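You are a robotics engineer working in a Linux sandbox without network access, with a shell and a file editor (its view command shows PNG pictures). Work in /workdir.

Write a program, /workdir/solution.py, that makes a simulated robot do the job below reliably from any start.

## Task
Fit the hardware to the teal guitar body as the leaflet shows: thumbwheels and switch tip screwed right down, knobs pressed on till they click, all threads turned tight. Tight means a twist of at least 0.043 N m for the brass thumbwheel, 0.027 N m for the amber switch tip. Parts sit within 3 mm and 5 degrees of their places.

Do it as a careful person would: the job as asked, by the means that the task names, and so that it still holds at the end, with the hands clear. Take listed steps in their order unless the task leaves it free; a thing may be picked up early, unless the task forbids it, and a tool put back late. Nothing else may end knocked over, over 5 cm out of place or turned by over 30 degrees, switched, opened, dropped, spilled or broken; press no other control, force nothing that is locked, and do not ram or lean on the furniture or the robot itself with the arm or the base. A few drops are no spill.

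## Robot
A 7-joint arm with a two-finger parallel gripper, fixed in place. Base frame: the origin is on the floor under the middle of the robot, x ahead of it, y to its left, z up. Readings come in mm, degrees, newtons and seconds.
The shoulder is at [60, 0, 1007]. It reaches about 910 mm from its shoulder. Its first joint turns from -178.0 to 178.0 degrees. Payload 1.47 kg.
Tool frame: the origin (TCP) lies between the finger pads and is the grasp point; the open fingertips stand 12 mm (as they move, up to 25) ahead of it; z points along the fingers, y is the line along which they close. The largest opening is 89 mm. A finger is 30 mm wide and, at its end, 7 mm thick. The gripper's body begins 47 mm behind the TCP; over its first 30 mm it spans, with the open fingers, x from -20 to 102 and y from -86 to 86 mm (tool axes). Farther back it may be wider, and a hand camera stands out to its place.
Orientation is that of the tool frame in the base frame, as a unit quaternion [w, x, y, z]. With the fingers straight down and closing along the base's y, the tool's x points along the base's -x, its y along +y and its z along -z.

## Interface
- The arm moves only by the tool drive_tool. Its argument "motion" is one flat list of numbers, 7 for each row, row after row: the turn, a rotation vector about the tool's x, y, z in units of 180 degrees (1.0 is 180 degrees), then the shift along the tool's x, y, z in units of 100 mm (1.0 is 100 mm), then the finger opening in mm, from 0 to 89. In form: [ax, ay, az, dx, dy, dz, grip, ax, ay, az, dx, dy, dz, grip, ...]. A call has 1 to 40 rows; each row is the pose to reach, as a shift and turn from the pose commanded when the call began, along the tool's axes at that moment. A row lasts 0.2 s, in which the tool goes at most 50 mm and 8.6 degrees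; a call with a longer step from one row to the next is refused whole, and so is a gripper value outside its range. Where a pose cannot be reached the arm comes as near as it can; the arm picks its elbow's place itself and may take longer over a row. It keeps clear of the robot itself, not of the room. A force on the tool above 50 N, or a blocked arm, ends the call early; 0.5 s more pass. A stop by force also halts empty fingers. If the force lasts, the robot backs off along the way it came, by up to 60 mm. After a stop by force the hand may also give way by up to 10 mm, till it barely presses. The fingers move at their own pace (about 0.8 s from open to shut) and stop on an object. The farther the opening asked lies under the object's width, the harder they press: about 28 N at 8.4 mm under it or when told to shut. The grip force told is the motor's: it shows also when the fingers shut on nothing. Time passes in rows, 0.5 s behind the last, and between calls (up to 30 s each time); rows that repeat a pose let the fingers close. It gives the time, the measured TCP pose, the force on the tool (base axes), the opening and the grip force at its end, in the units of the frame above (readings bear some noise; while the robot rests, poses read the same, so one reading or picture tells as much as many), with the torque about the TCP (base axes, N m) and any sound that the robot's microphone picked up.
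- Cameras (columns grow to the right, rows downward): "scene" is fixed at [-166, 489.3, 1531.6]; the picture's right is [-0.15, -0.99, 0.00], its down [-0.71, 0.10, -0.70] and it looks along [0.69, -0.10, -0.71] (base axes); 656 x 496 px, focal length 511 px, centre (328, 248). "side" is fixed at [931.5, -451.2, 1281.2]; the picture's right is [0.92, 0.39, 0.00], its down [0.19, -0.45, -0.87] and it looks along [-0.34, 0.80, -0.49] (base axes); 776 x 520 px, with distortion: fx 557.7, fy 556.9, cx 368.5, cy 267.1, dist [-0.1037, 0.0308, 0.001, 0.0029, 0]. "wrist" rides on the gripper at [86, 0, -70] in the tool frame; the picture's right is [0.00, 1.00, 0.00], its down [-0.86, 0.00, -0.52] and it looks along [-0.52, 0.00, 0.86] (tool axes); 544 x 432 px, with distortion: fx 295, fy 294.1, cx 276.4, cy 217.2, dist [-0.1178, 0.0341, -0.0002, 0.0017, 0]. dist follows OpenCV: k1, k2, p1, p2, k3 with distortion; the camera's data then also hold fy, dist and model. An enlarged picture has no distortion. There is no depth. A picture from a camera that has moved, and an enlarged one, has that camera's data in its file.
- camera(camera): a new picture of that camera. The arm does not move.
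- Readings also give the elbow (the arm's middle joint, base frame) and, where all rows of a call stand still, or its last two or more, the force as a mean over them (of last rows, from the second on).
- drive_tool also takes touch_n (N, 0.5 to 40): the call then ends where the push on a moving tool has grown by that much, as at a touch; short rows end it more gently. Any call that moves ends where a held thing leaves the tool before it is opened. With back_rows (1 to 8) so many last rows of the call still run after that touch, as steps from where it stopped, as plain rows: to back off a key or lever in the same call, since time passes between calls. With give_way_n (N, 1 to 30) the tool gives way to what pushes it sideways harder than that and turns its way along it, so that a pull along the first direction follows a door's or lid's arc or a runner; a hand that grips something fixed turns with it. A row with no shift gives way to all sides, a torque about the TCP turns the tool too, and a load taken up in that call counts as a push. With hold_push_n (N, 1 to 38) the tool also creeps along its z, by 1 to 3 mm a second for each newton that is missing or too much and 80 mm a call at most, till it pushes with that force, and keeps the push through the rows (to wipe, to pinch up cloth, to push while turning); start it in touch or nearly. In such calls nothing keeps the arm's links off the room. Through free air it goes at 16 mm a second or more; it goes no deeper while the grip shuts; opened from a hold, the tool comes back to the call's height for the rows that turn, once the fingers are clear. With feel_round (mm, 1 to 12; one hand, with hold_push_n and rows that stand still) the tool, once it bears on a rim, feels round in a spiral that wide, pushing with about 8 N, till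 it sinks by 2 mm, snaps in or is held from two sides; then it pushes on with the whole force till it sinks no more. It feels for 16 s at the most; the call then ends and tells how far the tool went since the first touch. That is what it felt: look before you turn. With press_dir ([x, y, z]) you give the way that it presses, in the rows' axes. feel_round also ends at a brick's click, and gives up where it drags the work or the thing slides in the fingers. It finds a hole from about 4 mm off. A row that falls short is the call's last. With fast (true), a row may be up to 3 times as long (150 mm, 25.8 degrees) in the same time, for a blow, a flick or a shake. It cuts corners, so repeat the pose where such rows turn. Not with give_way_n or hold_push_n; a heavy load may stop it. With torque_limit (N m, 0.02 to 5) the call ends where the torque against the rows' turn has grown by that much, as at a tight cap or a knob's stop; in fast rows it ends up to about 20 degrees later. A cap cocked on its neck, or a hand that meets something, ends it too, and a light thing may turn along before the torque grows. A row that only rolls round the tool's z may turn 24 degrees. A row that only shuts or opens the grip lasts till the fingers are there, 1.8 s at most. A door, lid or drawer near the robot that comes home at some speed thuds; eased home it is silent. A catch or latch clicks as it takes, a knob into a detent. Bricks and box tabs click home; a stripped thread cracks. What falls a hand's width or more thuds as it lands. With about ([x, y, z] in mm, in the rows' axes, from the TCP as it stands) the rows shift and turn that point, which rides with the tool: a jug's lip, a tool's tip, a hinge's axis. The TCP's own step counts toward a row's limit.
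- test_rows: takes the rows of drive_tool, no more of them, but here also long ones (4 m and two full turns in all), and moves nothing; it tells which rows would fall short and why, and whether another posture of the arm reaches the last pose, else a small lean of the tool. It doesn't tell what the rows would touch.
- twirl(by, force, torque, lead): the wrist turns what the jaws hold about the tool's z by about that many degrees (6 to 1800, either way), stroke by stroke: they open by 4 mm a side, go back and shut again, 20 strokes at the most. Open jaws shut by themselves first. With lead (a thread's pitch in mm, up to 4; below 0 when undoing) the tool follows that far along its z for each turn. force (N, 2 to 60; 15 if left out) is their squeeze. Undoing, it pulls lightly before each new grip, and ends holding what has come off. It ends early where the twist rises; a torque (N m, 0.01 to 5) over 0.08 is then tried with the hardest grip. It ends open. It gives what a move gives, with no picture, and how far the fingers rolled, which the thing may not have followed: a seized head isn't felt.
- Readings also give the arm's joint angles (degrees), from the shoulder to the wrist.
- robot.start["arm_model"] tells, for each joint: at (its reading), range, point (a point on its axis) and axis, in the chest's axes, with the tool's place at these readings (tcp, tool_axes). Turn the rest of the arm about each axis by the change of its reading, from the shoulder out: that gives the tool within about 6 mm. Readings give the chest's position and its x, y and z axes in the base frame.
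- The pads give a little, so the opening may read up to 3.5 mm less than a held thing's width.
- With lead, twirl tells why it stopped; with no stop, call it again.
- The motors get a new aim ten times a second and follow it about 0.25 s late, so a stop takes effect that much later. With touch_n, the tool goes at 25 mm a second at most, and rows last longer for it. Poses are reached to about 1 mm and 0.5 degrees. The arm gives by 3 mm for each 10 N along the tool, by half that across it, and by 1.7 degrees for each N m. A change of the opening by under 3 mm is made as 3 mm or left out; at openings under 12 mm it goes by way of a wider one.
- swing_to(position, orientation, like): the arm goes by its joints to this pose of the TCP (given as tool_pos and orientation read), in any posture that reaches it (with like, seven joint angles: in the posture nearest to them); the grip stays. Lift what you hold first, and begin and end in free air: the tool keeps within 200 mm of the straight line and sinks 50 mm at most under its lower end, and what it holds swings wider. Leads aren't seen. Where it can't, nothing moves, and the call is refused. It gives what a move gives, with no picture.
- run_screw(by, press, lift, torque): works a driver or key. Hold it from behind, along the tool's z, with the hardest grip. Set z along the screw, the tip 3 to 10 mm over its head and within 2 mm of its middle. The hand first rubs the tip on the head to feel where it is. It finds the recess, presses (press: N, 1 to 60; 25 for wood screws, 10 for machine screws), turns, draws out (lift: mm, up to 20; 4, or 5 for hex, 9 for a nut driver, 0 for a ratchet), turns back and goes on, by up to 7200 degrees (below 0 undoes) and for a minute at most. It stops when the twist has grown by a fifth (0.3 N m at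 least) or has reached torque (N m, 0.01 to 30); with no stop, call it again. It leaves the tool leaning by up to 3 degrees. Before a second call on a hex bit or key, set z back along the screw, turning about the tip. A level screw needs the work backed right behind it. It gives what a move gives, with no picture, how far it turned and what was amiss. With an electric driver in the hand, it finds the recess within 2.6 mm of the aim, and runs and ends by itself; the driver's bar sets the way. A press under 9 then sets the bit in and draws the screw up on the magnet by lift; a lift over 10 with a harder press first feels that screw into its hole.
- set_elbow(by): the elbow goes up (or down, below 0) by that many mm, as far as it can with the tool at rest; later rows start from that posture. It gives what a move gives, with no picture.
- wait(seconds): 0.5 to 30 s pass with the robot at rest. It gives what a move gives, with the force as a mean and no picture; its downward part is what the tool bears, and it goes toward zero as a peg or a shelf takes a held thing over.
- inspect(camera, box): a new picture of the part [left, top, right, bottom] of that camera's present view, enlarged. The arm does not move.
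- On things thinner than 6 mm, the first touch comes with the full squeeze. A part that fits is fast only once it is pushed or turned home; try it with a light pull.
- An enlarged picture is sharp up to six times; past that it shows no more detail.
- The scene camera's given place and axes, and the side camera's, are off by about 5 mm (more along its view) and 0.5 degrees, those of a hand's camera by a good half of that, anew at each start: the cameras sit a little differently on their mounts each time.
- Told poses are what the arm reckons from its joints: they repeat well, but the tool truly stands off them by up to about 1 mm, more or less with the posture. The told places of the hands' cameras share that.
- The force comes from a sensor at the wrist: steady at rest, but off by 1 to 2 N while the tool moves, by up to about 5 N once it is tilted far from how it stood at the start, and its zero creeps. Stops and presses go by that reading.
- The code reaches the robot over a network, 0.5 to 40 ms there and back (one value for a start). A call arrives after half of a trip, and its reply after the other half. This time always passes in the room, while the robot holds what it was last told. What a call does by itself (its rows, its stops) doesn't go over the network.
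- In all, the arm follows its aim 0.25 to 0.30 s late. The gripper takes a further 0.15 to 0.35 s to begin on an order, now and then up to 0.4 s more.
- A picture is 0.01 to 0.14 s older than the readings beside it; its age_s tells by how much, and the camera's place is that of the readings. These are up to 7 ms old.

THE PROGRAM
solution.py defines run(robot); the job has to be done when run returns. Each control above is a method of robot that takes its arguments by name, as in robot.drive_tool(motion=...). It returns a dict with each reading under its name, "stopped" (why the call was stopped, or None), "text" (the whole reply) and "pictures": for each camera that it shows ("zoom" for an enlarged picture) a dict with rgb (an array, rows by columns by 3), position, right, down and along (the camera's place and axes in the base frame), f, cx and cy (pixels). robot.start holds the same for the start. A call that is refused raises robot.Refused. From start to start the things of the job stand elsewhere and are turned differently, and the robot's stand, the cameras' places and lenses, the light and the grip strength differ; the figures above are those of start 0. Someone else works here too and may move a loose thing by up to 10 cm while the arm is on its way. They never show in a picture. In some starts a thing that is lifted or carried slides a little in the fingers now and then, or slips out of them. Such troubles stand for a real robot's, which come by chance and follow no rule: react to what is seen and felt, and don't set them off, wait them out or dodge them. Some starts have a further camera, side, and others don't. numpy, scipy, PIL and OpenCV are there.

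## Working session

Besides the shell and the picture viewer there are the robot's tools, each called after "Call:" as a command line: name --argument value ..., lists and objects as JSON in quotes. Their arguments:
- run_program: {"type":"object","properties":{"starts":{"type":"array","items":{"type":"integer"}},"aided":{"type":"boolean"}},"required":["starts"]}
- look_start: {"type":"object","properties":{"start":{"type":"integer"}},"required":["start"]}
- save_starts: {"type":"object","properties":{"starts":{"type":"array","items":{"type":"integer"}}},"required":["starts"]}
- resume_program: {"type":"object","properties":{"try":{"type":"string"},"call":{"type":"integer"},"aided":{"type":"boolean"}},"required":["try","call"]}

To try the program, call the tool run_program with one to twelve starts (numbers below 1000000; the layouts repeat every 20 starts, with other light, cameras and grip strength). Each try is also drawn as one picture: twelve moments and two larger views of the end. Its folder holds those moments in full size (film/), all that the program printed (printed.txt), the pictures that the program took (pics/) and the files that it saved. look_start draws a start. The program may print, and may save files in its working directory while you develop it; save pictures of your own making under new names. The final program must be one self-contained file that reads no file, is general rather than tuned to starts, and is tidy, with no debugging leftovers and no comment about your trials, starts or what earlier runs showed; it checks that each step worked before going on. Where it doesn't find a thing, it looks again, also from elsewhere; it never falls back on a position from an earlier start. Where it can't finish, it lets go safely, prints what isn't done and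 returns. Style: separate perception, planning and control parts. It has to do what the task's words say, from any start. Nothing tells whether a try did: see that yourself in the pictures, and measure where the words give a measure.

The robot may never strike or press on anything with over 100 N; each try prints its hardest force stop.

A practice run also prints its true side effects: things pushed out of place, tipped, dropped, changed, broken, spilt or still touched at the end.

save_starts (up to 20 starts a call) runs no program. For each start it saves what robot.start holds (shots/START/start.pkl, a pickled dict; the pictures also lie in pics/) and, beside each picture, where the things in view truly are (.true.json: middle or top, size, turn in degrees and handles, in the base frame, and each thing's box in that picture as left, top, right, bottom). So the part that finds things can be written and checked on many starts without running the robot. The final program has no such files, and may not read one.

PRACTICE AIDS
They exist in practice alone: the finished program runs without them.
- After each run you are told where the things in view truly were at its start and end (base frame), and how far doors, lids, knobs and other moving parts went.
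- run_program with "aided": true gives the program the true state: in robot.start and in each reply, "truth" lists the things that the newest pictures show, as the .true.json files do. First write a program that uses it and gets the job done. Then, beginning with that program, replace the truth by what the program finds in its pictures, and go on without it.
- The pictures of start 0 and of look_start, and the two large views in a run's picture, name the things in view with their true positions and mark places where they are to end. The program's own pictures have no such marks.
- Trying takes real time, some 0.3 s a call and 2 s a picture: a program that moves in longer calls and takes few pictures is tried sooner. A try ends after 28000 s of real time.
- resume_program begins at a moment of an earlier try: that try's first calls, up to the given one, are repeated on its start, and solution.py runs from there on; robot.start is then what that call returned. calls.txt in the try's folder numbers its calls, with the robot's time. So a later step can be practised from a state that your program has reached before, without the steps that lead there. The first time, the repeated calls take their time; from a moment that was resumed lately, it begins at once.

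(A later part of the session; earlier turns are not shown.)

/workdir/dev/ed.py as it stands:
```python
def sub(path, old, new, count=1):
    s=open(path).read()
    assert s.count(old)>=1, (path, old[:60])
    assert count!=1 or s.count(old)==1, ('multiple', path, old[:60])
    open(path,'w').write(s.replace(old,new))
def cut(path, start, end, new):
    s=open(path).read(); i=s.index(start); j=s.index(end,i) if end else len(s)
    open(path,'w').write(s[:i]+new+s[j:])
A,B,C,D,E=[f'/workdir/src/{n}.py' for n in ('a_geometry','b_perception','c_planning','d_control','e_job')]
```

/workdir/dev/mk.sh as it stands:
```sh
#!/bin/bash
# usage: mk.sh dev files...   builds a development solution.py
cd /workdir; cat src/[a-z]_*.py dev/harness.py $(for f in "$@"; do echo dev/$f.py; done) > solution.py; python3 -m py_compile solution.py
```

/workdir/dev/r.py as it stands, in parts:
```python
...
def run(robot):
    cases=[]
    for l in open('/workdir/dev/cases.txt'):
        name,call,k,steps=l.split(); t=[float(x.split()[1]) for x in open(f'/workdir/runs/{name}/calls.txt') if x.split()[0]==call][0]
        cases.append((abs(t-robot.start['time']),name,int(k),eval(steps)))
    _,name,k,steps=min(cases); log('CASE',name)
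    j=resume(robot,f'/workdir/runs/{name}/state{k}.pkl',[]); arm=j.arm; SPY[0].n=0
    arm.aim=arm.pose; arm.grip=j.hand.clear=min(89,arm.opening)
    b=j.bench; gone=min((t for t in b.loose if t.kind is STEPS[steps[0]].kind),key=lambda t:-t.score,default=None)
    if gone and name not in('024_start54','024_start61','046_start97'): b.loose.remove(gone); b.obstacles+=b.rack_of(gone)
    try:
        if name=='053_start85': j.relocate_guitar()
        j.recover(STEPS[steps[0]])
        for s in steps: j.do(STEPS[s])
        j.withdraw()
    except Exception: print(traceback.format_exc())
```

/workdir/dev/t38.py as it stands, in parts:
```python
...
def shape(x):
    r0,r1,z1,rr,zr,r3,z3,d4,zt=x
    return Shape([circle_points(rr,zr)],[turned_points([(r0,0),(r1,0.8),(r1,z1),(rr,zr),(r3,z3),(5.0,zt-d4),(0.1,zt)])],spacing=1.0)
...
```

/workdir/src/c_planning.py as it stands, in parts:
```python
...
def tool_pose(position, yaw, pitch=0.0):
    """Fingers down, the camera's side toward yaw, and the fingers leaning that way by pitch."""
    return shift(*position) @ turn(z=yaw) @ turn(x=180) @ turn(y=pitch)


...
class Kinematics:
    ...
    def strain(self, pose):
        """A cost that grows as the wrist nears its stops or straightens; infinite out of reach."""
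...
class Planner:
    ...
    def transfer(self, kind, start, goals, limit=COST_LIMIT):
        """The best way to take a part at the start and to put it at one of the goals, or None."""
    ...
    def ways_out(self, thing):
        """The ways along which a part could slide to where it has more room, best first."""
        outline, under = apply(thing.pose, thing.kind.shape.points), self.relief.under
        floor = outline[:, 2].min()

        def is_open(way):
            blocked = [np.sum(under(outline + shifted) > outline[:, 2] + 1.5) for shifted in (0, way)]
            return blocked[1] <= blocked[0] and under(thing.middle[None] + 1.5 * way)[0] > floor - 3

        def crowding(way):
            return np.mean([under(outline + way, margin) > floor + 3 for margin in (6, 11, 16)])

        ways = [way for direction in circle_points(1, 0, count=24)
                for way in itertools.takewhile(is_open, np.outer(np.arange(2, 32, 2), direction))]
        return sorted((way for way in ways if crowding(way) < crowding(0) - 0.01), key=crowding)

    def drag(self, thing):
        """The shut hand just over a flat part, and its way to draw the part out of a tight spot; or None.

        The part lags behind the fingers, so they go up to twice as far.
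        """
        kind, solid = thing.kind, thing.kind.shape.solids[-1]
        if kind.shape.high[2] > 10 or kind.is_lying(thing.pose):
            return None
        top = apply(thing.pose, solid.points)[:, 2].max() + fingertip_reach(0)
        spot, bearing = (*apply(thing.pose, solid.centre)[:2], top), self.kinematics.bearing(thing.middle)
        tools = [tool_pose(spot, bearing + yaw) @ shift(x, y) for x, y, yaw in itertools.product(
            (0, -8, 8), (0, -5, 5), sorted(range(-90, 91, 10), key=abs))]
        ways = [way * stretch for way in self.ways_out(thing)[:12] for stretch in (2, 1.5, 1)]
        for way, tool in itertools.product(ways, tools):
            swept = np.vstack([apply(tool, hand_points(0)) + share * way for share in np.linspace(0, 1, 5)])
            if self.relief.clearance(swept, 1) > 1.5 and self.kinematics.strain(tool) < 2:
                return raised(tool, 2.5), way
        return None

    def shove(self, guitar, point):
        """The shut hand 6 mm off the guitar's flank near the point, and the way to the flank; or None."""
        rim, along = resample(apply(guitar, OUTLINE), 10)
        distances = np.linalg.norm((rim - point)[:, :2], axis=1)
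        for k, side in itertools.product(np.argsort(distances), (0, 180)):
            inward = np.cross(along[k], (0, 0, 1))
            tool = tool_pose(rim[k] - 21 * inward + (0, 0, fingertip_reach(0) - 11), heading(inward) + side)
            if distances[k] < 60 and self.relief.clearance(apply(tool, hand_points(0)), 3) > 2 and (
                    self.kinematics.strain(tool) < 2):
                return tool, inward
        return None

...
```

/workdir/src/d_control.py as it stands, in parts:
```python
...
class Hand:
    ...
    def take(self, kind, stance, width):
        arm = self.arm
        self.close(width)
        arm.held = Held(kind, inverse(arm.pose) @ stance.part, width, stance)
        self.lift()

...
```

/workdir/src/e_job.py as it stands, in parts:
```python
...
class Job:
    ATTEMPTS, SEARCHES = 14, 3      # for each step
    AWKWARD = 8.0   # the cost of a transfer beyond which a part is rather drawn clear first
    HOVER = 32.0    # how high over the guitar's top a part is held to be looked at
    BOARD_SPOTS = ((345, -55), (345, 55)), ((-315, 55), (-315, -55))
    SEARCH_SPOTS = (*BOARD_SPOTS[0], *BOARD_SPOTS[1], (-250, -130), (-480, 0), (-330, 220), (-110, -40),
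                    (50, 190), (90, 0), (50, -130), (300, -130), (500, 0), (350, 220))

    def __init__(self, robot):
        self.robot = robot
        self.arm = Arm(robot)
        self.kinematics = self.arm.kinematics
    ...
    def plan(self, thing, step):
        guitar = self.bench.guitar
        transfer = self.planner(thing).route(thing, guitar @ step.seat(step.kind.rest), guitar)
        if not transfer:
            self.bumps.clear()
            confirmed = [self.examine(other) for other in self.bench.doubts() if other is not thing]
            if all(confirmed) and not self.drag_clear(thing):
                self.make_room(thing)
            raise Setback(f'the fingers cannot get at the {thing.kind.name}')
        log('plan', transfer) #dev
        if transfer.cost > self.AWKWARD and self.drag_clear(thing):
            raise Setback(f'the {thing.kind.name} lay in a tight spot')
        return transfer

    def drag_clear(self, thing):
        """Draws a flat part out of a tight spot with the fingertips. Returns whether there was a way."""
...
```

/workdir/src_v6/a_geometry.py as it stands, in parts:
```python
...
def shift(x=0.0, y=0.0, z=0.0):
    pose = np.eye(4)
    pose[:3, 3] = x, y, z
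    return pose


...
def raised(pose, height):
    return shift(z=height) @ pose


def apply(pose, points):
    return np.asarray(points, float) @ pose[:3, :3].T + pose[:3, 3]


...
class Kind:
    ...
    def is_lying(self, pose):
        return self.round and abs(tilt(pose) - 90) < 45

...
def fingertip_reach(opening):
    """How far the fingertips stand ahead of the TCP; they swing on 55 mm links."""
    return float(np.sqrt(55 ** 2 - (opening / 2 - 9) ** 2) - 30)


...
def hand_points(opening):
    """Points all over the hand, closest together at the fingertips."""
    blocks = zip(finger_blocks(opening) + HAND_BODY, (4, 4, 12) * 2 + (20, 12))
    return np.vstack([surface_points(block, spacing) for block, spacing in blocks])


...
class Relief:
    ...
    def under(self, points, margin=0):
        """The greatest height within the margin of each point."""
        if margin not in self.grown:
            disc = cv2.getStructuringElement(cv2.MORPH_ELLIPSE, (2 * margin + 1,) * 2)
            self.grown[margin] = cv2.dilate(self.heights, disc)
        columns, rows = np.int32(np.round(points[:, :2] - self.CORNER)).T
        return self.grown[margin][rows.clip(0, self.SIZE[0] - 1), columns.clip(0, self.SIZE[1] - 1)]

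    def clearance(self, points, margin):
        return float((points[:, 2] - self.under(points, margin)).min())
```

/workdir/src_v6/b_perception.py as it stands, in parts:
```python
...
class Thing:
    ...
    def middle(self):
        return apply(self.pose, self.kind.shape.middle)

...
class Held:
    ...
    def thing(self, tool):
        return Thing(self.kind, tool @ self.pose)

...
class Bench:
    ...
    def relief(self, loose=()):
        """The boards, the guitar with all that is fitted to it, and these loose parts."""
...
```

```bash
cd /workdir; cat > /tmp/e4.py <<'EOF'
import sys; sys.path.insert(0,'/workdir/dev')
from ed import *
cut(C,'    def drag(self, thing):','    def shove(','''    def drag(self, thing):
        """The shut hand just over a flat part, and its way to draw the part out of a tight spot; or None.

        The part lags behind the fingers, so they go twice as far as it should.
        """
        def is_clear(tool, way):
            swept = [apply(tool, hand_points(0)) + share * way for share in np.linspace(0, 2, 7)]
            return self.relief.clearance(np.vstack(swept), 1) > 1.5

        kind, solid = thing.kind, thing.kind.shape.solids[-1]
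        if kind.shape.high[2] > 10 or kind.is_lying(thing.pose):
            return None
        top = apply(thing.pose, solid.points)[:, 2].max() + fingertip_reach(0)
        spot, bearing = (*apply(thing.pose, solid.centre)[:2], top), self.kinematics.bearing(thing.middle)
        tools = [tool_pose(spot, bearing + yaw) @ shift(x, y) for x, y, yaw in itertools.product(
            (0, -8, 8), (0, -5, 5), sorted(range(-90, 91, 10), key=abs))]
        tools = [tool for tool in tools if is_clear(tool, 0) and self.kinematics.strain(tool) < 2]
        return next(((raised(tool, 2.5), 2 * way) for way in self.ways_out(thing) for tool in tools
                     if is_clear(tool, way)), None)

''')
sub(C,"under(thing.middle[None] + 1.5 * way)[0] > floor - 3","under(thing.middle[None] + 2.2 * way)[0] > floor - 3")
sub(C,"np.arange(2, 32, 2), direction","np.arange(2, 26, 2), direction")
EOF
python3 /tmp/e4.py; dev/mk.sh; python3 dev/t60.py | grep None | cut -c1-170; dev/mk.sh r
```

```text
thumb(0.0,25.0,-9.5 t0 s1.00) None 8.8s DRAG -> thumb(0.0,9.0,-9.5 t0 s1.00) then w20 f1.5 c2.8 o25/32 p-0/-0 r76/-7 at [458.91 237.9  796.06] 0.7s
thumb(9.0,25.0,-9.5 t0 s1.00) None 9.1s DRAG -> thumb(4.4,7.6,-9.5 t0 s1.00) then w20 f1.5 c2.9 o25/32 p-0/-0 r76/-7 at [458.86 235.96 796.06] 0.8s
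thumb(-9.0,-25.0,-9.5 t0 s1.00) None 9.3s DRAG -> thumb(-4.9,-9.5,-9.5 t0 s1.00) then w20 f0.5 c4.4 o25/32 p30/30 r61/-37 at [441.33 228.89 799.21] 8.4s
thumb(94.0,-25.0,-9.5 t0 s1.00) None 9.1s DRAG -> thumb(90.3,-11.5,-9.5 t0 s1.00) then w20 f2.5 c6.5 o28/32 p30/30 r-100/-37 at [508.05 159.43 801.21] 8.5s
thumb(85.0,20.0,-9.5 t0 s1.00) None 8.8s DRAG -> thumb(85.0,8.0,-9.5 t0 s1.00) then w20 f1.5 c2.7 o25/32 p-0/-0 r66/-7 at [518.12 176.93 796.06] 0.8s
thumb(135.0,16.0,-13.5 t0 s1.00) None 8.9s DRAG -> thumb(155.8,4.1,-13.5 t0 s1.00) then w20 f1.0 c2.2 o32/32 p-0/-0 r-47/-7 at [562.23 118.77 791.56] 0.7s
thumb(9.0,25.0,-9.5 t180 s1.00) None 2.3s DRAG -> thumb(4.4,7.6,-9.5 t180 s1.00) then STAGED w20 f4.0 c10.8 o25/32 p0/84 r-104/129 at [456.75 238.09 795.56] 2.9s
thumb(-210.8,-3.8,-32.0 t90 s1.00) None 2.8s  0.0s
plate(-80.0,-76.0,1.5 t0 s1.00) None 0.3s DRAG -> plate(-93.5,-79.6,1.5 t0 s1.00) then w32 f0.5 c6.4 o37/44 p0/0 r-83/-85 at [283.2 287.2 806.4] 0.7s
plate(-80.0,-128.0,1.5 t0 s1.00) None 0.3s DRAG -> plate(-94.2,-142.1,1.5 t0 s1.00) then w32 f0.5 c4.4 o40/44 p0/0 r-75/-79 at [213.84 268.   806.4 ] 0.6s
plate(-60.0,70.0,1.5 t0 s1.00) None 0.3s DRAG -> plate(-45.8,84.1,1.5 t0 s1.00) then w32 f0.5 c4.5 o40/44 p0/0 r-87/-79 at [407.62 394.32 806.38] 0.6s
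plate(-218.0,-0.0,-40.5 t0 s1.00) None 0.3s DRAG -> plate(-218.1,-24.0,-40.5 t0 s1.00) then None 0.6s
```

```bash
cd /workdir; cat > /tmp/e5.py <<'EOF'
import sys; sys.path.insert(0,'/workdir/dev')
from ed import *
sub(E,"    AWKWARD = 8.0   # the cost of a transfer beyond which a part is rather drawn clear first\n","    AWKWARD = 6.0   # where taking a part costs more, every other attempt draws it clear instead\n")
sub(E,"if transfer.cost > self.AWKWARD and self.drag_clear(thing):","if self.slant % 2 and transfer.grasp.cost + transfer.take.cost > self.AWKWARD and self.drag_clear(thing):")
sub(C,"np.arange(2, 26, 2), direction","np.arange(3, 26, 2), direction")
EOF
python3 /tmp/e5.py; dev/mk.sh r
```

```text
(no output)
```

Call:
resume_program --try "053_start85" --call 343 --aided true

```text
start 85: the program ran to its end; ended at 1138 s after 198 calls; force stops 0; side effects: none; picture: runs/055_start85/film.png
truly, at the start (base frame, mm): teal guitar body middle [463.0, 223.0, 773.0], turned -45.0 degrees; black bridge pickup middle [759.0, 64.0, 761.0], turned -139.0 degrees; cream pickup ring middle [576.0, -39.0, 752.0], turned -27.0 degrees; gold neck pickup middle [820.0, 11.0, 761.0], turned -32.0 degrees; cream pickup ring middle [736.0, -51.0, 752.0], turned -22.0 degrees; six-saddle bridge middle [253.0, 487.0, 755.0], turned 50.0 degrees; black tailpiece middle [282.0, 522.0, 754.0], turned 50.0 degrees; white control plate middle [159.0, 375.0, 757.0], turned -40.0 degrees; brass thumbwheel middle [194.0, 479.0, 757.0], turned -40.0 degrees; black dome knob middle [151.0, 452.0, 757.0], turned -40.0 degrees; brass thumbwheel middle [255.0, 428.0, 757.0], turned -40.0 degrees; black dome knob middle [194.0, 417.0, 757.0], turned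 -40.0 degrees; amber switch tip middle [237.0, 371.0, 754.0], turned -124.0 degrees; hardware board middle [217.0, 444.0, 750.0], turned -40.0 degrees
truly, at the end (base frame, mm): teal guitar body middle [475.0, 211.0, 773.0], turned -45.0 degrees; black bridge pickup middle [759.0, 64.0, 761.0], turned -139.0 degrees; cream pickup ring middle [576.0, -39.0, 752.0], turned -27.0 degrees; gold neck pickup middle [820.0, 11.0, 761.0], turned -32.0 degrees; cream pickup ring middle [736.0, -51.0, 752.0], turned -22.0 degrees; six-saddle bridge middle [253.0, 487.0, 755.0], turned 50.0 degrees; black tailpiece middle [283.0, 522.0, 754.0], turned 50.0 degrees; white control plate middle [159.0, 375.0, 757.0], turned -40.0 degrees; brass thumbwheel middle [454.0, 284.0, 789.0], turned -68.0 degrees; black dome knob middle [152.0, 452.0, 757.0], turned -40.0 degrees; brass thumbwheel middle [402.0, 231.0, 789.0], turned 52.0 degrees; black dome knob middle [194.0, 417.0, 757.0], turned -40.0 degrees; amber switch tip middle [240.0, 370.0, 754.0], turned -35.0 degrees; hardware board middle [217.0, 444.0, 750.0], turned -40.0 degrees; guitar hardware leaflet middle [746.0, 456.0, 873.0], turned -58.0 degrees; pickup board middle [693.0, -14.0, 744.0], turned -45.0 degrees
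Trying again: the arm did not get where it was sent.
```

Call:
resume_program --try "053_start63" --call 208 --aided true

```text
start 63: the program ran to its end; ended at 1489 s after 163 calls; force stops 0; side effects: none; picture: runs/056_start63/film.png
truly, at the start (base frame, mm): teal guitar body middle [428.0, 258.0, 773.0], turned -45.0 degrees; black bridge pickup middle [696.0, 140.0, 761.0], turned -86.0 degrees; cream pickup ring middle [556.0, 5.0, 752.0], turned 105.0 degrees; gold neck pickup middle [783.0, 52.0, 761.0], turned -17.0 degrees; cream pickup ring middle [624.0, -109.0, 751.0], turned 154.0 degrees; six-saddle bridge middle [217.0, 519.0, 755.0], turned 43.0 degrees; black tailpiece middle [237.0, 573.0, 754.0], turned 70.0 degrees; white control plate middle [111.0, 419.0, 757.0], turned -47.0 degrees; brass thumbwheel middle [158.0, 518.0, 757.0], turned -47.0 degrees; black dome knob middle [112.0, 496.0, 757.0], turned -47.0 degrees; brass thumbwheel middle [213.0, 459.0, 757.0], turned -47.0 degrees; black dome knob middle [160.0, 439.0, 757.0], turned 71.0 degrees; amber switch tip middle [188.0, 416.0, 757.0], turned -47.0 degrees; pickup board middle [658.0, 21.0, 744.0], turned -45.0 degrees
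truly, at the end (base frame, mm): teal guitar body middle [427.0, 258.0, 773.0], turned -45.0 degrees; black bridge pickup middle [418.0, 268.0, 783.0], turned -45.0 degrees; cream pickup ring middle [557.0, 5.0, 752.0], turned 105.0 degrees; gold neck pickup middle [477.0, 208.0, 783.0], turned 135.0 degrees; cream pickup ring middle [624.0, -109.0, 751.0], turned 154.0 degrees; six-saddle bridge middle [217.0, 519.0, 755.0], turned 43.0 degrees; black tailpiece middle [236.0, 573.0, 754.0], turned 70.0 degrees; white control plate middle [110.0, 419.0, 757.0], turned -47.0 degrees; brass thumbwheel middle [354.0, 278.0, 789.0], turned -69.0 degrees; black dome knob middle [112.0, 496.0, 757.0], turned -47.0 degrees; brass thumbwheel middle [407.0, 330.0, 789.0], turned -45.0 degrees; black dome knob middle [159.0, 439.0, 757.0], turned 71.0 degrees; amber switch tip middle [187.0, 416.0, 757.0], turned -47.0 degrees; pickup board middle [658.0, 21.0, 744.0], turned -45.0 degrees; guitar hardware leaflet middle [693.0, 463.0, 873.0], turned -54.0 degrees
Trying again: the gold pickup is no longer where it was.
Trying again: the gold pickup is no longer where it was.
```

```bash
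cd /workdir; dev/L 056_start63 0 200 150 -q | grep '^  T\|^!!!\|^plan\|^drag\|^examine\|^measured\|INJECT\|^cpu' | cut -c1-130 | head -40; ls runs/056_start63/*.jpg | head -30; cat dev/zs.py; dev/L 055_start85 0 200 150 -q | grep '^  T\|^!!!\|^plan\|^drag\|^measured\|^cpu' | cut -c1-130 | head -40
```

```text
  T 197 body 427,258,773 y-45 t0 | pickup 418,268,783 y-45 t0 | ring 557,5,752 y105 t0 | pickup 588,149,778 y28 t51 | ring 624,-10
  T 3 board 175,481,750 y-47 t0
examine pickug(148.5,8.0,9.7 t175 s0.63) None
examine pickug(136.9,-89.1,24.7 t46 s0.66) None
examine pickug(136.9,-89.1,24.7 t46 s0.66) None
examine pickug(78.8,-3.0,12.4 t90 s0.60) pickug(83.3,-1.9,18.9 t90 s0.59)
plan STAGED w26 f13.2 c2.4 o38/38 p-30/60 r-18/99 at [478.01 210.51 815.03]
measured None
!!! Trying again: the gold pickup is no longer where it was. @ 32
examine pickug(77.1,3.3,12.7 t93 s0.68) None
examine pickug(77.1,3.3,12.7 t93 s0.68) None
examine pickug(70.1,-180.1,-22.5 t64 s0.62) None
examine pickug(-335.8,-214.5,-33.8 t57 s0.66) None
examine pickug(-292.8,-114.2,-24.6 t83 s0.77) None
examine pickug(-292.8,-114.2,-24.6 t83 s0.77) pickug(-301.2,-106.3,-11.7 t101 s0.64)
plan STAGED w26 f13.2 c3.1 o38/38 p-31/60 r-53/100 at [129.11 412.72 795.67]
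measured None
!!! Trying again: the gold pickup is no longer where it was. @ 71
examine pickug(-419.5,-190.0,-32.8 t47 s0.58) None
  T 98 napkin 509,880,758 y0 t0
examine pickug(203.6,39.5,-5.2 t85 s0.88) pickug(203.8,35.7,-4.8 t51 s0.87)
plan STAGED w38 f3.1 c4.8 o50/50 p-13/30 r75/-0 at [599.25 130.7 781.25]
  T 113 leafle 766,380,558 y45 t0
measured pickug(203.3,36.1,-4.4 t51 s0.87)
plan STAGED w38 f1.6 c4.9 o50/50 p-13/30 r75/-0 at [598.17 131.76 780.58]
  T 118 pickup 590,151,783 y28 t51
  T 119 pickup 594,153,792 y28 t51
  T 120 pickup 451,385,806 y135 t5 | leafle 487,658,558 y45 t0
  T 122 pickup 450,386,798 y135 t3
  T 124 pickup 451,385,796 y135 t3
  T 128 pickup 451,385,796 y135 t1
examine pickug(-60.0,107.2,13.2 t0 s1.00) pickug(-60.0,106.2,13.0 t0 s0.74)
plan w38 f12.1 c0.8 o50/50 p-0/-0 r-1/-19 at [450.46 384.2 817.46]
measured pickug(-60.3,105.6,11.9 t0 s0.86)
plan w38 f12.1 c0.8 o50/50 p0/-0 r-0/-19 at [449.77 383.92 816.36]
  T 142 pickup 451,386,802 y135 t0
  T 143 pickup 451,386,811 y135 t0
  T 144 pickup 471,199,828 y135 t0
  T 147 pickup 479,209,798 y135 t1
  T 149 pickup 478,208,793 y135 t1
runs/056_start63/o0004_check0.jpg
runs/056_start63/o0004_track0.jpg
runs/056_start63/o0017_examine0.jpg
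runs/056_start63/o0020_examine0.jpg
runs/056_start63/o0022_examine0.jpg
runs/056_start63/o0029_examine0.jpg
runs/056_start63/o0032_take0.jpg
runs/056_start63/o0032_take1.jpg
runs/056_start63/o0036_check0.jpg
runs/056_start63/o0036_track0.jpg
runs/056_start63/o0040_examine0.jpg
runs/056_start63/o0042_examine0.jpg
runs/056_start63/o0049_examine0.jpg
runs/056_start63/o0060_examine0.jpg
runs/056_start63/o0065_examine0.jpg
runs/056_start63/o0068_examine0.jpg
runs/056_start63/o0071_take0.jpg
runs/056_start63/o0071_take1.jpg
runs/056_start63/o0088_examine0.jpg
runs/056_start63/o0111_examine0.jpg
runs/056_start63/o0114_take0.jpg
runs/056_start63/o0114_take1.jpg
runs/056_start63/o0135_examine0.jpg
runs/056_start63/o0138_take0.jpg
runs/056_start63/o0138_take1.jpg
runs/056_start63/o0145_held0.jpg
runs/056_start63/o0146_track0.jpg
runs/056_start63/o0161_check0.jpg
runs/056_start63/o0161_track0.jpg
import sys,glob,os,cv2,numpy as np
# usage: zs.py RUN from to [cols] [w]  contact sheet of the zoom pictures by call number
R=glob.glob(f'/workdir/runs/{sys.argv[1]}*')[0]; a,b=int(sys.argv[2]),int(sys.argv[3]); n=int(sys.argv[4]) if len(sys.argv)>4 else 5; w=int(sys.argv[5]) if len(sys.argv)>5 else 320
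calls=[int(l.split()[0]) for l in open(R+'/calls.txt') if l.strip().endswith('inspect')]
fs=sorted(glob.glob(R+'/pics/*_zoom.png'),key=lambda f:int(os.path.basename(f).split('_')[0])); calls=calls[-len(fs):]
ims=[]
for c,f in zip(calls,fs):
    if a<=c<=b:
        im=cv2.resize(cv2.imread(f),(w,w*432//544),interpolation=cv2.INTER_AREA); cv2.putText(im,str(c),(4,18),0,0.6,(0,255,255),2); ims.append(im)
while len(ims)%n: ims.append(ims[0]*0)
cv2.imwrite('/workdir/view/a.png',np.vstack([np.hstack(ims[k:k+n]) for k in range(0,len(ims),n)]))
  T 90 body 475,211,773 y-45 t0 | pickup 759,64,761 y-139 t0 | ring 576,-39,752 y-27 t0 | pickup 820,11,761 y-32 t0 | ring 736,-51
  T 27 napkin 544,844,758 y0 t0
plan STAGED w5 f2.5 c5.6 o17/17 p0/-0 r-113/-17 at [444.35 195.7 807.78]
measured thumb(2.0,-31.9,-1.7 t90 s0.85)
plan STAGED w5 f2.5 c5.4 o17/17 p-0/-0 r-113/-17 at [444.29 195.95 808.06]
  T 61 thumbw 445,196,787 y140 t90
  T 62 thumbw 444,196,795 y140 t90
  T 63 thumbw 614,199,806 y22 t124
  T 65 thumbw 613,199,791 y22 t125
  T 69 thumbw 615,197,789 y17 t144
  T 70 thumbw 616,195,784 y13 t180
plan STAGED w20 f4.0 c9.7 o32/32 p-0/84 r4/125 at [621.41 195.79 807.64]
measured thumb(124.0,88.2,3.0 t180 s0.91)
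plan STAGED w20 f4.0 c9.5 o32/32 p0/84 r4/125 at [621.08 196.25 808.11]
  T 79 thumbw 616,196,792 y13 t180
  T 80 thumbw 616,196,801 y13 t180
  T 81 thumbw 505,322,802 y-42 t131
!!! Trying again: the arm did not get where it was sent. @ 81
  T 82 thumbw 523,308,835 y-42 t131
  T 83 thumbw 440,250,1021 y-42 t131
  T 84 thumbw 430,201,1016 y26 t165
  T 85 thumbw 616,196,797 y13 t180
plan STAGED w20 f3.0 c10.8 o32/32 p6/84 r34/125 at [622.91 194.16 808.46]
measured thumb(123.5,89.6,3.2 t180 s0.86)
plan STAGED w20 f4.5 c9.5 o32/32 p-0/84 r4/125 at [621.7 197.6 807.81]
  T 100 thumbw 615,197,785 y12 t180
  T 103 thumbw 392,367,805 y-97 t96
  T 105 thumbw 392,366,803 y-97 t96
  T 109 thumbw 388,368,791 y-161 t90
plan STAGED w20 f-18.1 c1.6 o32/32 p48/3 r-61/0 at [391.33 359.71 812.46]
measured thumb(-157.5,50.6,10.0 t91 s0.88)
plan STAGED w20 f-18.1 c1.6 o32/32 p49/3 r-61/0 at [392.04 358.91 812.44]
  T 122 thumbw 387,367,799 y-161 t90
  T 123 thumbw 387,367,808 y-161 t90
  T 124 thumbw 435,383,804 y76 t44
  T 126 thumbw 435,383,790 y76 t44
  T 130 thumbw 438,385,784 y68 t0
plan w20 f0.0 c3.0 o32/32 p-4/-15 r16/4 at [432.26 380.87 808.1 ]
measured thumb(-136.3,97.9,3.5 t0 s0.89)
plan w20 f0.5 c1.4 o32/32 p-0/-0 r1/4 at [437.79 385.37 808.16]
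```

```bash
cd /workdir; python3 - <<'EOF'
import cv2,numpy as np
R='runs/056_start63/'
fs=['o0017_examine0','o0020_examine0','o0029_examine0','o0049_examine0','o0068_examine0','o0111_examine0']
ims=[cv2.resize(cv2.imread(R+f+'.jpg'),(400,318),interpolation=cv2.INTER_AREA) for f in fs]
cv2.imwrite('view/a.png',np.vstack([np.hstack(ims[:3]),np.hstack(ims[3:])]))
EOF
grep -c seek runs/056_start63/log.txt; grep "^round" runs/056_start63/log.txt | cut -c1-30; cat runs/056_start63/calls.txt | tail -1
```

```text
858
round [511.2  185.1  760.52] r
round [511.2  185.1  760.52] r
round [476.91 206.59 781.52] r
round [511.2  185.1  760.52] r
round [476.91 206.59 781.52] r
round [360.6  140.03 760.53] r
round [478.   210.7  760.53] r
round [481.39 203.   760.53] r
round [361.17 139.36 760.53] r
round [311.69 316.14 760.52] r
round [537.94 -37.43 760.54] r
round [622.79 -16.22 760.54] r
round [149.06 351.51 760.51] r
round [156.14 450.51 760.51] r
round [135.9  419.5  760.53] r
round [135.9  419.5  760.53] r
round [477.85 206.53 781.53] r
round [135.9  419.5  760.53] r
round [477.85 206.53 781.53] r
round [156.14 450.51 760.51] r
round [149.06 351.51 760.51] r
round [ 78.37 606.08 760.5 ] r
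round [233.92 528.28 760.5 ] r
round [311.69 316.14 760.52] r
round [340.   655.55 760.5 ] r
round [361.17 139.36 760.53] r
round [481.39 203.   760.53] r
round [587.47 365.62 760.52] r
round [537.94 -37.43 760.54] r
round [622.79 -16.22 760.54] r
371 1488.6 s drive_tool
```

View /workdir/view/a.png

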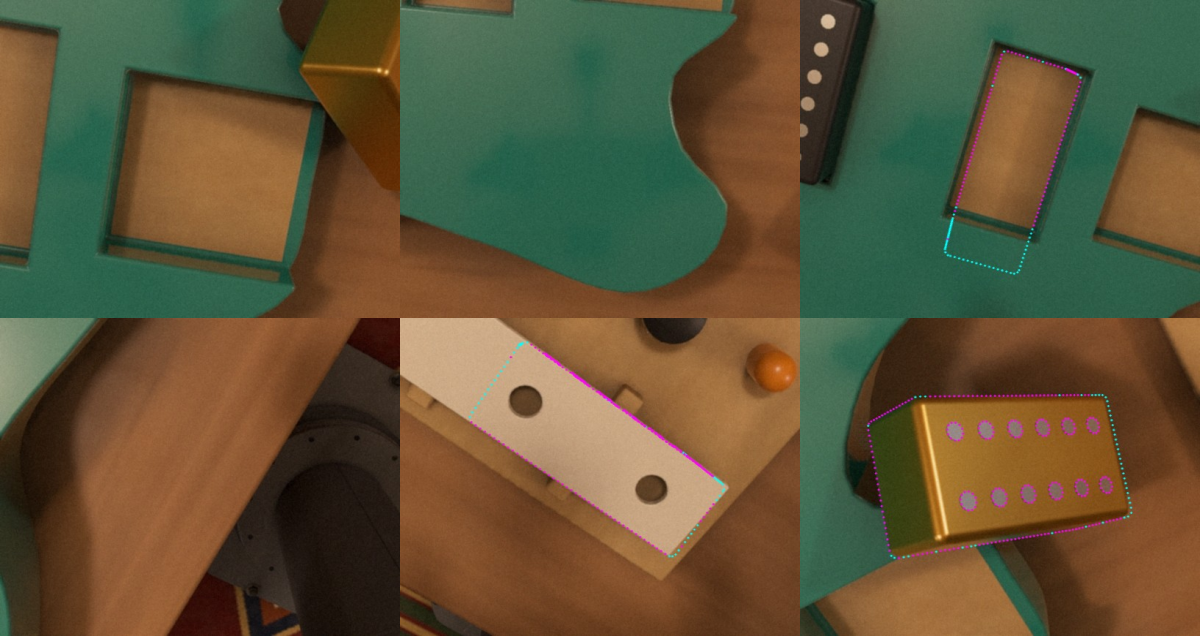

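```bash
cd /workdir; dev/mk.sh f4 cap
```

```text
(no output)
```

Call:
run_program --starts '[26,3,17,48]' --aided true

```text
start 26: the program ran to its end; ended at 563 s after 262 calls; force stops 0; side effects: none; picture: runs/057_start26/film.png
truly, at the start (base frame, mm): teal guitar body middle [528.0, 284.0, 773.0], turned -44.0 degrees; black bridge pickup middle [758.0, 135.0, 761.0], turned -135.0 degrees; cream pickup ring middle [695.0, 50.0, 752.0], turned -47.0 degrees; gold neck pickup middle [837.0, 74.0, 761.0], turned -47.0 degrees; cream pickup ring middle [750.0, -8.0, 752.0], turned -47.0 degrees; six-saddle bridge middle [327.0, 555.0, 755.0], turned 51.0 degrees; black tailpiece middle [400.0, 505.0, 752.0], turned 132.0 degrees; white control plate middle [236.0, 441.0, 757.0], turned -39.0 degrees; brass thumbwheel middle [268.0, 545.0, 757.0], turned -39.0 degrees; black dome knob middle [227.0, 517.0, 757.0], turned -39.0 degrees; brass thumbwheel middle [331.0, 495.0, 757.0], turned -39.0 degrees; black dome knob middle [270.0, 483.0, 757.0], turned -39.0 degrees; amber switch tip middle [336.0, 445.0, 754.0], turned -125.0 degrees
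truly, at the end (base frame, mm): teal guitar body middle [528.0, 284.0, 773.0], turned -44.0 degrees; black bridge pickup middle [758.0, 135.0, 761.0], turned -135.0 degrees; cream pickup ring middle [695.0, 50.0, 752.0], turned -47.0 degrees; gold neck pickup middle [837.0, 74.0, 761.0], turned -47.0 degrees; cream pickup ring middle [750.0, -8.0, 752.0], turned -47.0 degrees; six-saddle bridge middle [327.0, 554.0, 755.0], turned 51.0 degrees; black tailpiece middle [400.0, 505.0, 752.0], turned 132.0 degrees; white control plate middle [388.0, 274.0, 784.0], turned 136.0 degrees; brass thumbwheel middle [455.0, 303.0, 789.0], turned 126.0 degrees; black dome knob middle [227.0, 517.0, 757.0], turned -39.0 degrees; brass thumbwheel middle [506.0, 356.0, 789.0], turned -22.0 degrees; black dome knob middle [270.0, 483.0, 757.0], turned -39.0 degrees; amber switch tip middle [336.0, 442.0, 754.0], turned -96.0 degrees; hardware board middle [292.0, 511.0, 750.0], turned -39.0 degrees
Trying again: (injected) slipped.
Trying again: the fingers cannot get at the thumbwheel.
Trying again: (injected) slipped.
Trying again: the fingers cannot get at the thumbwheel.
Trying again: the fingers cannot get at the thumbwheel.
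Trying again: (injected) slipped.
Not done: black pickup, gold pickup, pickup ring, pickup ring, bridge, tailpiece, switch tip, knob, knob.

start 3: the program ran to its end; ended at 572 s after 293 calls; force stops 0; side effects: none; picture: runs/057_start3/film.png
truly, at the start (base frame, mm): teal guitar body middle [428.0, 258.0, 773.0], turned -45.0 degrees; black bridge pickup middle [696.0, 140.0, 761.0], turned -86.0 degrees; cream pickup ring middle [556.0, 5.0, 752.0], turned 105.0 degrees; gold neck pickup middle [783.0, 52.0, 761.0], turned -17.0 degrees; cream pickup ring middle [624.0, -109.0, 751.0], turned 154.0 degrees; six-saddle bridge middle [217.0, 519.0, 755.0], turned 43.0 degrees; black tailpiece middle [237.0, 573.0, 754.0], turned 70.0 degrees; white control plate middle [111.0, 419.0, 757.0], turned -47.0 degrees; brass thumbwheel middle [158.0, 518.0, 757.0], turned -47.0 degrees; black dome knob middle [112.0, 496.0, 757.0], turned -47.0 degrees; brass thumbwheel middle [213.0, 459.0, 757.0], turned -47.0 degrees; black dome knob middle [160.0, 439.0, 757.0], turned 71.0 degrees; amber switch tip middle [188.0, 416.0, 757.0], turned -47.0 degrees; pickup board middle [658.0, 21.0, 744.0], turned -45.0 degrees
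truly, at the end (base frame, mm): teal guitar body middle [427.0, 258.0, 773.0], turned -45.0 degrees; black bridge pickup middle [696.0, 140.0, 761.0], turned -86.0 degrees; cream pickup ring middle [556.0, 5.0, 752.0], turned 105.0 degrees; gold neck pickup middle [783.0, 52.0, 761.0], turned -17.0 degrees; cream pickup ring middle [624.0, -109.0, 751.0], turned 154.0 degrees; six-saddle bridge middle [217.0, 519.0, 755.0], turned 43.0 degrees; black tailpiece middle [236.0, 573.0, 754.0], turned 70.0 degrees; white control plate middle [286.0, 250.0, 784.0], turned 135.0 degrees; brass thumbwheel middle [354.0, 278.0, 789.0], turned 54.0 degrees; black dome knob middle [112.0, 496.0, 757.0], turned -47.0 degrees; brass thumbwheel middle [407.0, 330.0, 789.0], turned -75.0 degrees; black dome knob middle [160.0, 439.0, 757.0], turned 71.0 degrees; amber switch tip middle [188.0, 416.0, 757.0], turned -47.0 degrees; hardware board middle [176.0, 481.0, 750.0], turned -47.0 degrees
Trying again: (injected) slipped.
Trying again: the fingers cannot get at the thumbwheel.
Trying again: the thumbwheel lay in a tight spot.
Trying again: (injected) slipped.
Trying again: the fingers cannot get at the thumbwheel.
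Trying again: (injected) slipped.
Not done: black pickup, gold pickup, pickup ring, pickup ring, bridge, tailpiece, switch tip, knob, knob.

start 17: the program ran to its end; ended at 533 s after 254 calls; force stops 0; side effects: none; picture: runs/057_start17/film.png
truly, at the start (base frame, mm): teal guitar body middle [413.0, 243.0, 773.0], turned -46.0 degrees; black bridge pickup middle [646.0, 60.0, 761.0], turned -58.0 degrees; cream pickup ring middle [553.0, -16.0, 752.0], turned 148.0 degrees; gold neck pickup middle [723.0, 20.0, 761.0], turned 44.0 degrees; cream pickup ring middle [658.0, -46.0, 752.0], turned -45.0 degrees; six-saddle bridge middle [230.0, 528.0, 755.0], turned 45.0 degrees; black tailpiece middle [313.0, 499.0, 754.0], turned 144.0 degrees; white control plate middle [127.0, 424.0, 757.0], turned -45.0 degrees; brass thumbwheel middle [171.0, 525.0, 757.0], turned -45.0 degrees; black dome knob middle [101.0, 534.0, 750.0], turned -131.0 degrees; brass thumbwheel middle [228.0, 468.0, 757.0], turned -45.0 degrees; black dome knob middle [165.0, 462.0, 757.0], turned -45.0 degrees; amber switch tip middle [204.0, 424.0, 757.0], turned -45.0 degrees; hardware board middle [191.0, 488.0, 750.0], turned -45.0 degrees
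truly, at the end (base frame, mm): teal guitar body middle [412.0, 242.0, 773.0], turned -46.0 degrees; black bridge pickup middle [646.0, 60.0, 761.0], turned -58.0 degrees; cream pickup ring middle [553.0, -16.0, 752.0], turned 148.0 degrees; gold neck pickup middle [723.0, 20.0, 761.0], turned 44.0 degrees; cream pickup ring middle [658.0, -46.0, 752.0], turned -45.0 degrees; six-saddle bridge middle [230.0, 528.0, 755.0], turned 45.0 degrees; black tailpiece middle [313.0, 499.0, 754.0], turned 144.0 degrees; white control plate middle [271.0, 237.0, 784.0], turned -46.0 degrees; brass thumbwheel middle [340.0, 264.0, 789.0], turned 92.0 degrees; black dome knob middle [101.0, 534.0, 750.0], turned -131.0 degrees; brass thumbwheel middle [393.0, 316.0, 789.0], turned -74.0 degrees; black dome knob middle [165.0, 463.0, 757.0], turned -45.0 degrees; amber switch tip middle [204.0, 424.0, 757.0], turned -45.0 degrees; hardware board middle [191.0, 488.0, 750.0], turned -45.0 degrees
Trying again: (injected) slipped.
Trying again: the fingers cannot get at the thumbwheel.
Trying again: (injected) slipped.
Trying again: the fingers cannot get at the thumbwheel.
Trying again: the fingers cannot get at the thumbwheel.
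Trying again: (injected) slipped.
Not done: black pickup, gold pickup, pickup ring, pickup ring, bridge, tailpiece, switch tip, knob, knob.

start 48: the program ran to its end; ended at 479 s after 236 calls; force stops 10, the hardest at 50 N; side effects: none; picture: runs/057_start48/film.png
truly, at the start (base frame, mm): teal guitar body middle [453.0, 211.0, 773.0], turned -45.0 degrees; black bridge pickup middle [707.0, 80.0, 761.0], turned 44.0 degrees; cream pickup ring middle [618.0, -23.0, 752.0], turned -48.0 degrees; gold neck pickup middle [766.0, -34.0, 761.0], turned -90.0 degrees; cream pickup ring middle [664.0, -102.0, 752.0], turned 118.0 degrees; six-saddle bridge middle [250.0, 485.0, 755.0], turned 44.0 degrees; black tailpiece middle [283.0, 517.0, 754.0], turned 44.0 degrees; white control plate middle [146.0, 383.0, 757.0], turned -46.0 degrees; brass thumbwheel middle [191.0, 483.0, 757.0], turned -46.0 degrees; black dome knob middle [131.0, 471.0, 757.0], turned -52.0 degrees; brass thumbwheel middle [247.0, 426.0, 757.0], turned -46.0 degrees; black dome knob middle [184.0, 421.0, 757.0], turned -46.0 degrees; amber switch tip middle [238.0, 369.0, 754.0], turned 36.0 degrees; hardware board middle [210.0, 446.0, 750.0], turned -46.0 degrees
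truly, at the end (base frame, mm): teal guitar body middle [453.0, 210.0, 773.0], turned -45.0 degrees; black bridge pickup middle [707.0, 80.0, 761.0], turned 44.0 degrees; cream pickup ring middle [618.0, -23.0, 752.0], turned -48.0 degrees; gold neck pickup middle [766.0, -34.0, 761.0], turned -90.0 degrees; cream pickup ring middle [664.0, -102.0, 752.0], turned 118.0 degrees; six-saddle bridge middle [251.0, 485.0, 755.0], turned 44.0 degrees; black tailpiece middle [283.0, 517.0, 754.0], turned 44.0 degrees; white control plate middle [312.0, 203.0, 784.0], turned 135.0 degrees; brass thumbwheel middle [380.0, 231.0, 789.0], turned -20.0 degrees; black dome knob middle [132.0, 471.0, 757.0], turned -52.0 degrees; brass thumbwheel middle [432.0, 283.0, 789.0], turned -68.0 degrees; black dome knob middle [185.0, 421.0, 757.0], turned -46.0 degrees; amber switch tip middle [237.0, 371.0, 754.0], turned 117.0 degrees; hardware board middle [211.0, 446.0, 750.0], turned -46.0 degrees
Trying again: the arm did not get where it was sent.
Trying again: (injected) slipped.
Trying again: the fingers cannot get at the thumbwheel.
Trying again: the fingers cannot get at the thumbwheel.
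Trying again: (injected) slipped.
Not done: black pickup, gold pickup, pickup ring, pickup ring, bridge, tailpiece, switch tip, knob, knob.
```

```bash
cd /workdir; grep -n "stopped\|!!!" runs/057_start48/log.txt | grep -v "touch'\]\|torque grew" | cut -c1-330 | head -24
```

```text
62:   [29] drive 17r g14.0 t72.5 p[492.4,135.9,808.6] F[0.0,0.3,0.0] T0.01 w18.5/16.5 q[54,14,-36,132,13,37,-6] ['stops so far: 1, the hardest at 50 N', 'stopped in row 17: the force on the tool passed its limit at 50 N (the readings are from after the stop)']
63:!!! Trying again: the arm did not get where it was sent. @ 29
67:   [30] drive 3r g14.0 t73.3 p[491.4,135.7,808.6] F[0.5,1.0,0.6] T0.0 w18.5/16.4 q[54,14,-36,132,13,37,-6] ['stops so far: 2, the hardest at 50 N', 'stopped in row 1: the force on the tool passed its limit at 50 N (the readings are from after the stop)']
69:   [31] drive 8r g14.0 t73.9 p[491.3,135.7,807.3] F[-0.3,-0.4,-0.1] T-0.01 w18.5/16.6 q[54,14,-36,132,13,37,-6] ['stops so far: 3, the hardest at 50 N', 'stopped in row 1: the force on the tool passed its limit at 50 N (the readings are from after the stop)']
77:   [35] drive 12r g14.0 touch_n=5 t82.4 p[417.9,384.5,808.3] F[0.5,-0.2,1.1] T-0.01 w18.5/16.7 q[39,23,9,116,-5,41,6] ['stops so far: 4, the hardest at 50 N', 'stopped in row 11: the force on the tool passed its limit at 50 N (the readings are from after the stop)']
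79:   [36] wait  t82.9 p[417.5,384.2,810.2] F[1.3,-0.1,1.1] T-0.01 w18.5/16.0 q[39,22,9,116,-5,42,6] ['stops so far: 5, the hardest at 50 N', 'stopped: the force on the tool passed its limit at 50 N (the readings are from after the stop)']
81:   [37] drive 6r g14.0 touch_n=5 t83.6 p[417.5,384.2,808.6] F[0.6,0.1,1.1] T-0.02 w18.5/16.0 q[39,23,9,116,-5,41,6] ['stops so far: 6, the hardest at 50 N', 'stopped in row 1: the force on the tool passed its limit at 50 N (the readings are from after the stop)']
83:   [38] wait  t84.3 p[415.1,383.7,808.4] F[-2.3,-0.6,0.1] T0.02 w18.5/17.0 q[39,22,9,116,-5,42,6] ['stops so far: 7, the hardest at 50 N', 'stopped: the force on the tool passed its limit at 50 N (the readings are from after the stop)']
85:   [39] drive 6r g14.0 touch_n=5 t85.0 p[416.2,384.7,809.6] F[0.5,-0.6,1.5] T0.0 w18.5/16.4 q[39,22,9,116,-6,41,6] ['stops so far: 8, the hardest at 50 N', 'stopped in row 1: the force on the tool passed its limit at 50 N (the readings are from after the stop)']
87:   [40] wait  t85.7 p[416.8,383.4,808.0] F[0.4,-0.1,-0.5] T-0.02 w18.5/16.1 q[39,23,9,116,-5,41,6] ['stops so far: 9, the hardest at 50 N', 'stopped: the force on the tool passed its limit at 50 N (the readings are from after the stop)']
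89:   [41] drive 3r g32.0 t86.3 p[415.0,384.0,807.7] F[0.2,0.0,0.0] T0.01 w28.0/0.1 q[39,23,9,116,-5,42,6] ['stops so far: 10, the hardest at 50 N', 'stopped in row 1: the force on the tool passed its limit at 50 N (the readings are from after the stop)']
247:!!! Trying again: (injected) slipped. @ 111
282:!!! Trying again: the fingers cannot get at the thumbwheel. @ 126
319:!!! Trying again: the fingers cannot get at the thumbwheel. @ 142
467:!!! Trying again: (injected) slipped. @ 207
535:!!! Not done: black pickup, gold pickup, pickup ring, pickup ring, bridge, tailpiece, switch tip, knob, knob. @ 236
```

```bash
cd /workdir; dev/L 057_start48 18 50 230 | cut -c1-230; ls runs/057_start48/*.jpg | head -12
```

```text
[19] drive 7r g89.0 t55.0 p[241.0,411.6,872.7] F[-0.4,-0.7,0.8] T-0.01 w88.8/0.0
chamfer 0.02 0.98
lays [(0, 0.91, 73)]
examine thumb(-284.1,4.1,-24.6 t0 s0.90) thumb(-283.8,4.1,-24.5 t0 s0.91)
plan w20 f-3.0 c0.8 o32/32 p0/-0 r6/-7 at [245.92 425.22 776.89]
[22] drive 6r g32.0 t58.3 p[246.4,425.5,825.9] F[0.2,-0.3,0.0] T-0.01 w31.6/0.2
chamfer 0.02 0.85
lays [(0, np.float64(0.94), 80)]
measured thumb(-283.6,4.3,-24.3 t0 s0.94)
plan w20 f-3.0 c0.8 o32/32 p-0/-0 r6/-7 at [246.18 425.28 777.13]
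[24] drive 4r g32.0 t59.9 p[247.4,425.1,825.8] F[0.2,0.0,0.2] T0.0 w31.6/0.1
[25] drive 14r g32.0 touch_n=4 t63.3 p[247.6,425.4,776.2] F[0.3,-0.2,0.4] T-0.01 w31.6/0.1
  T 26 tip 237,371,754 y117 t89
[26] drive 3r g14.0 t65.4 p[247.6,425.4,776.3] F[0.3,-0.3,0.5] T-0.01 w18.5/16.7
  T 27 thumbw 247,425,765 y-53 t0
[27] drive 4r g14.0 t66.8 p[247.7,425.5,783.4] F[0.1,-0.3,-0.1] T-0.01 w18.5/16.3
  T 28 thumbw 247,425,773 y-53 t0
[28] drive 5r g14.0 t68.3 p[247.1,424.9,791.6] F[0.2,-0.1,-0.4] T-0.01 w18.5/16.5
INJECT thumbwheel (93, -24) True
  T 29 thumbw 493,136,790 y-99 t1
[29] drive 17r g14.0 t72.5 p[492.4,135.9,808.6] F[0.0,0.3,0.0] T0.01 w18.5/16.5 ['stops so far: 1, the hardest at 50 N', 'stopped in row 17: the force on the tool passed its limit at 50 N (the readings are from after the stop)']
!!! Trying again: the arm did not get where it was sent. @ 29

===== thumbwheel (-52, 37)
  T 30 thumbw 491,136,790 y-99 t1
[30] drive 3r g14.0 t73.3 p[491.4,135.7,808.6] F[0.5,1.0,0.6] T0.0 w18.5/16.4 ['stops so far: 2, the hardest at 50 N', 'stopped in row 1: the force on the tool passed its limit at 50 N (the readings are from after the stop)']
[31] drive 8r g14.0 t73.9 p[491.3,135.7,807.3] F[-0.3,-0.4,-0.1] T-0.01 w18.5/16.6 ['stops so far: 3, the hardest at 50 N', 'stopped in row 1: the force on the tool passed its limit at 50 N (the readings are from after the stop)']
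  T 32 thumbw 428,212,1022 y-83 t14
[32] swing t75.5 p[423.8,209.6,1040.1] F[-0.3,-0.5,-0.3] T0.01 w18.5/16.5 ['stops so far: 3, the hardest at 50 N']
  T 33 thumbw 416,384,801 y-69 t0
[33] drive 13r g14.0 t78.7 p[416.3,383.4,820.0] F[0.0,-0.2,-0.3] T0.0 w18.5/16.6 ['stops so far: 3, the hardest at 50 N']
[34] wait t79.7 p[416.3,383.5,820.0] F[0.2,-0.3,-0.3] T0.0 w18.5/16.5 ['stops so far: 3, the hardest at 50 N']
  T 35 thumbw 418,385,790 y-69 t0
[35] drive 12r g14.0 touch_n=5 t82.4 p[417.9,384.5,808.3] F[0.5,-0.2,1.1] T-0.01 w18.5/16.7 ['stops so far: 4, the hardest at 50 N', 'stopped in row 11: the force on the tool passed its limit at 50 N (the readings are from after t
[36] wait t82.9 p[417.5,384.2,810.2] F[1.3,-0.1,1.1] T-0.01 w18.5/16.0 ['stops so far: 5, the hardest at 50 N', 'stopped: the force on the tool passed its limit at 50 N (the readings are from after the stop)']
[37] drive 6r g14.0 touch_n=5 t83.6 p[417.5,384.2,808.6] F[0.6,0.1,1.1] T-0.02 w18.5/16.0 ['stops so far: 6, the hardest at 50 N', 'stopped in row 1: the force on the tool passed its limit at 50 N (the readings are from after the 
  T 38 thumbw 415,384,790 y-69 t0
[38] wait t84.3 p[415.1,383.7,808.4] F[-2.3,-0.6,0.1] T0.02 w18.5/17.0 ['stops so far: 7, the hardest at 50 N', 'stopped: the force on the tool passed its limit at 50 N (the readings are from after the stop)']
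[39] drive 6r g14.0 touch_n=5 t85.0 p[416.2,384.7,809.6] F[0.5,-0.6,1.5] T0.0 w18.5/16.4 ['stops so far: 8, the hardest at 50 N', 'stopped in row 1: the force on the tool passed its limit at 50 N (the readings are from after the s
  T 40 thumbw 417,383,789 y-69 t0
[40] wait t85.7 p[416.8,383.4,808.0] F[0.4,-0.1,-0.5] T-0.02 w18.5/16.1 ['stops so far: 9, the hardest at 50 N', 'stopped: the force on the tool passed its limit at 50 N (the readings are from after the stop)']
  T 41 thumbw 415,384,784 y-66 t0
[41] drive 3r g32.0 t86.3 p[415.0,384.0,807.7] F[0.2,0.0,0.0] T0.01 w28.0/0.1 ['stops so far: 10, the hardest at 50 N', 'stopped in row 1: the force on the tool passed its limit at 50 N (the readings are from after the stop)']
[42] drive 5r g32.0 t87.9 p[415.9,384.2,858.2] F[-0.1,-0.1,-0.1] T-0.01 w31.6/0.1 ['stops so far: 10, the hardest at 50 N']
[43] drive 9r g89.0 t91.7 p[413.5,368.5,906.0] F[-0.1,-0.3,1.1] T-0.01 w88.8/0.1 ['stops so far: 10, the hardest at 50 N']
chamfer 0.03 0.98
lays [(0, 0.85, 62)]
examine thumb(-135.2,95.7,7.5 t0 s1.00) thumb(-135.2,95.0,2.5 t0 s0.85)
plan w20 f1.5 c1.8 o32/32 p-0/-0 r2/-7 at [414.91 383.29 808.4 ]
[46] drive 9r g32.0 t95.7 p[415.3,383.4,858.7] F[0.2,-0.1,0.0] T0.0 w32.5/0.0 ['stops so far: 10, the hardest at 50 N']
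chamfer 0.03 0.86
lays [(0, np.float64(0.89), 69)]
measured thumb(-135.6,95.4,2.9 t0 s0.89)
plan w20 f0.5 c1.8 o32/32 p-0/-0 r2/-7 at [414.95 383.83 807.74]
[48] drive 4r g32.0 t97.6 p[415.5,384.3,857.8] F[0.1,-0.3,0.0] T0.0 w32.5/0.1 ['stops so far: 10, the hardest at 50 N']
[49] drive 14r g32.0 touch_n=4 t101.0 p[415.5,384.2,807.8] F[0.1,-0.6,0.2] T0.0 w32.5/0.0 ['stops so far: 10, the hardest at 50 N']
[50] drive 3r g14.0 t102.8 p[415.5,384.2,807.8] F[0.1,-0.3,0.3] T0.0 w18.5/16.5 ['stops so far: 10, the hardest at 50 N']
runs/057_start48/o0020_examine0.jpg
runs/057_start48/o0023_take0.jpg
runs/057_start48/o0023_take1.jpg
runs/057_start48/o0044_examine0.jpg
runs/057_start48/o0047_take0.jpg
runs/057_start48/o0047_take1.jpg
runs/057_start48/o0054_held0.jpg
runs/057_start48/o0055_track0.jpg
runs/057_start48/o0065_check0.jpg
runs/057_start48/o0065_track0.jpg
runs/057_start48/o0099_check0.jpg
runs/057_start48/o0099_track0.jpg
```

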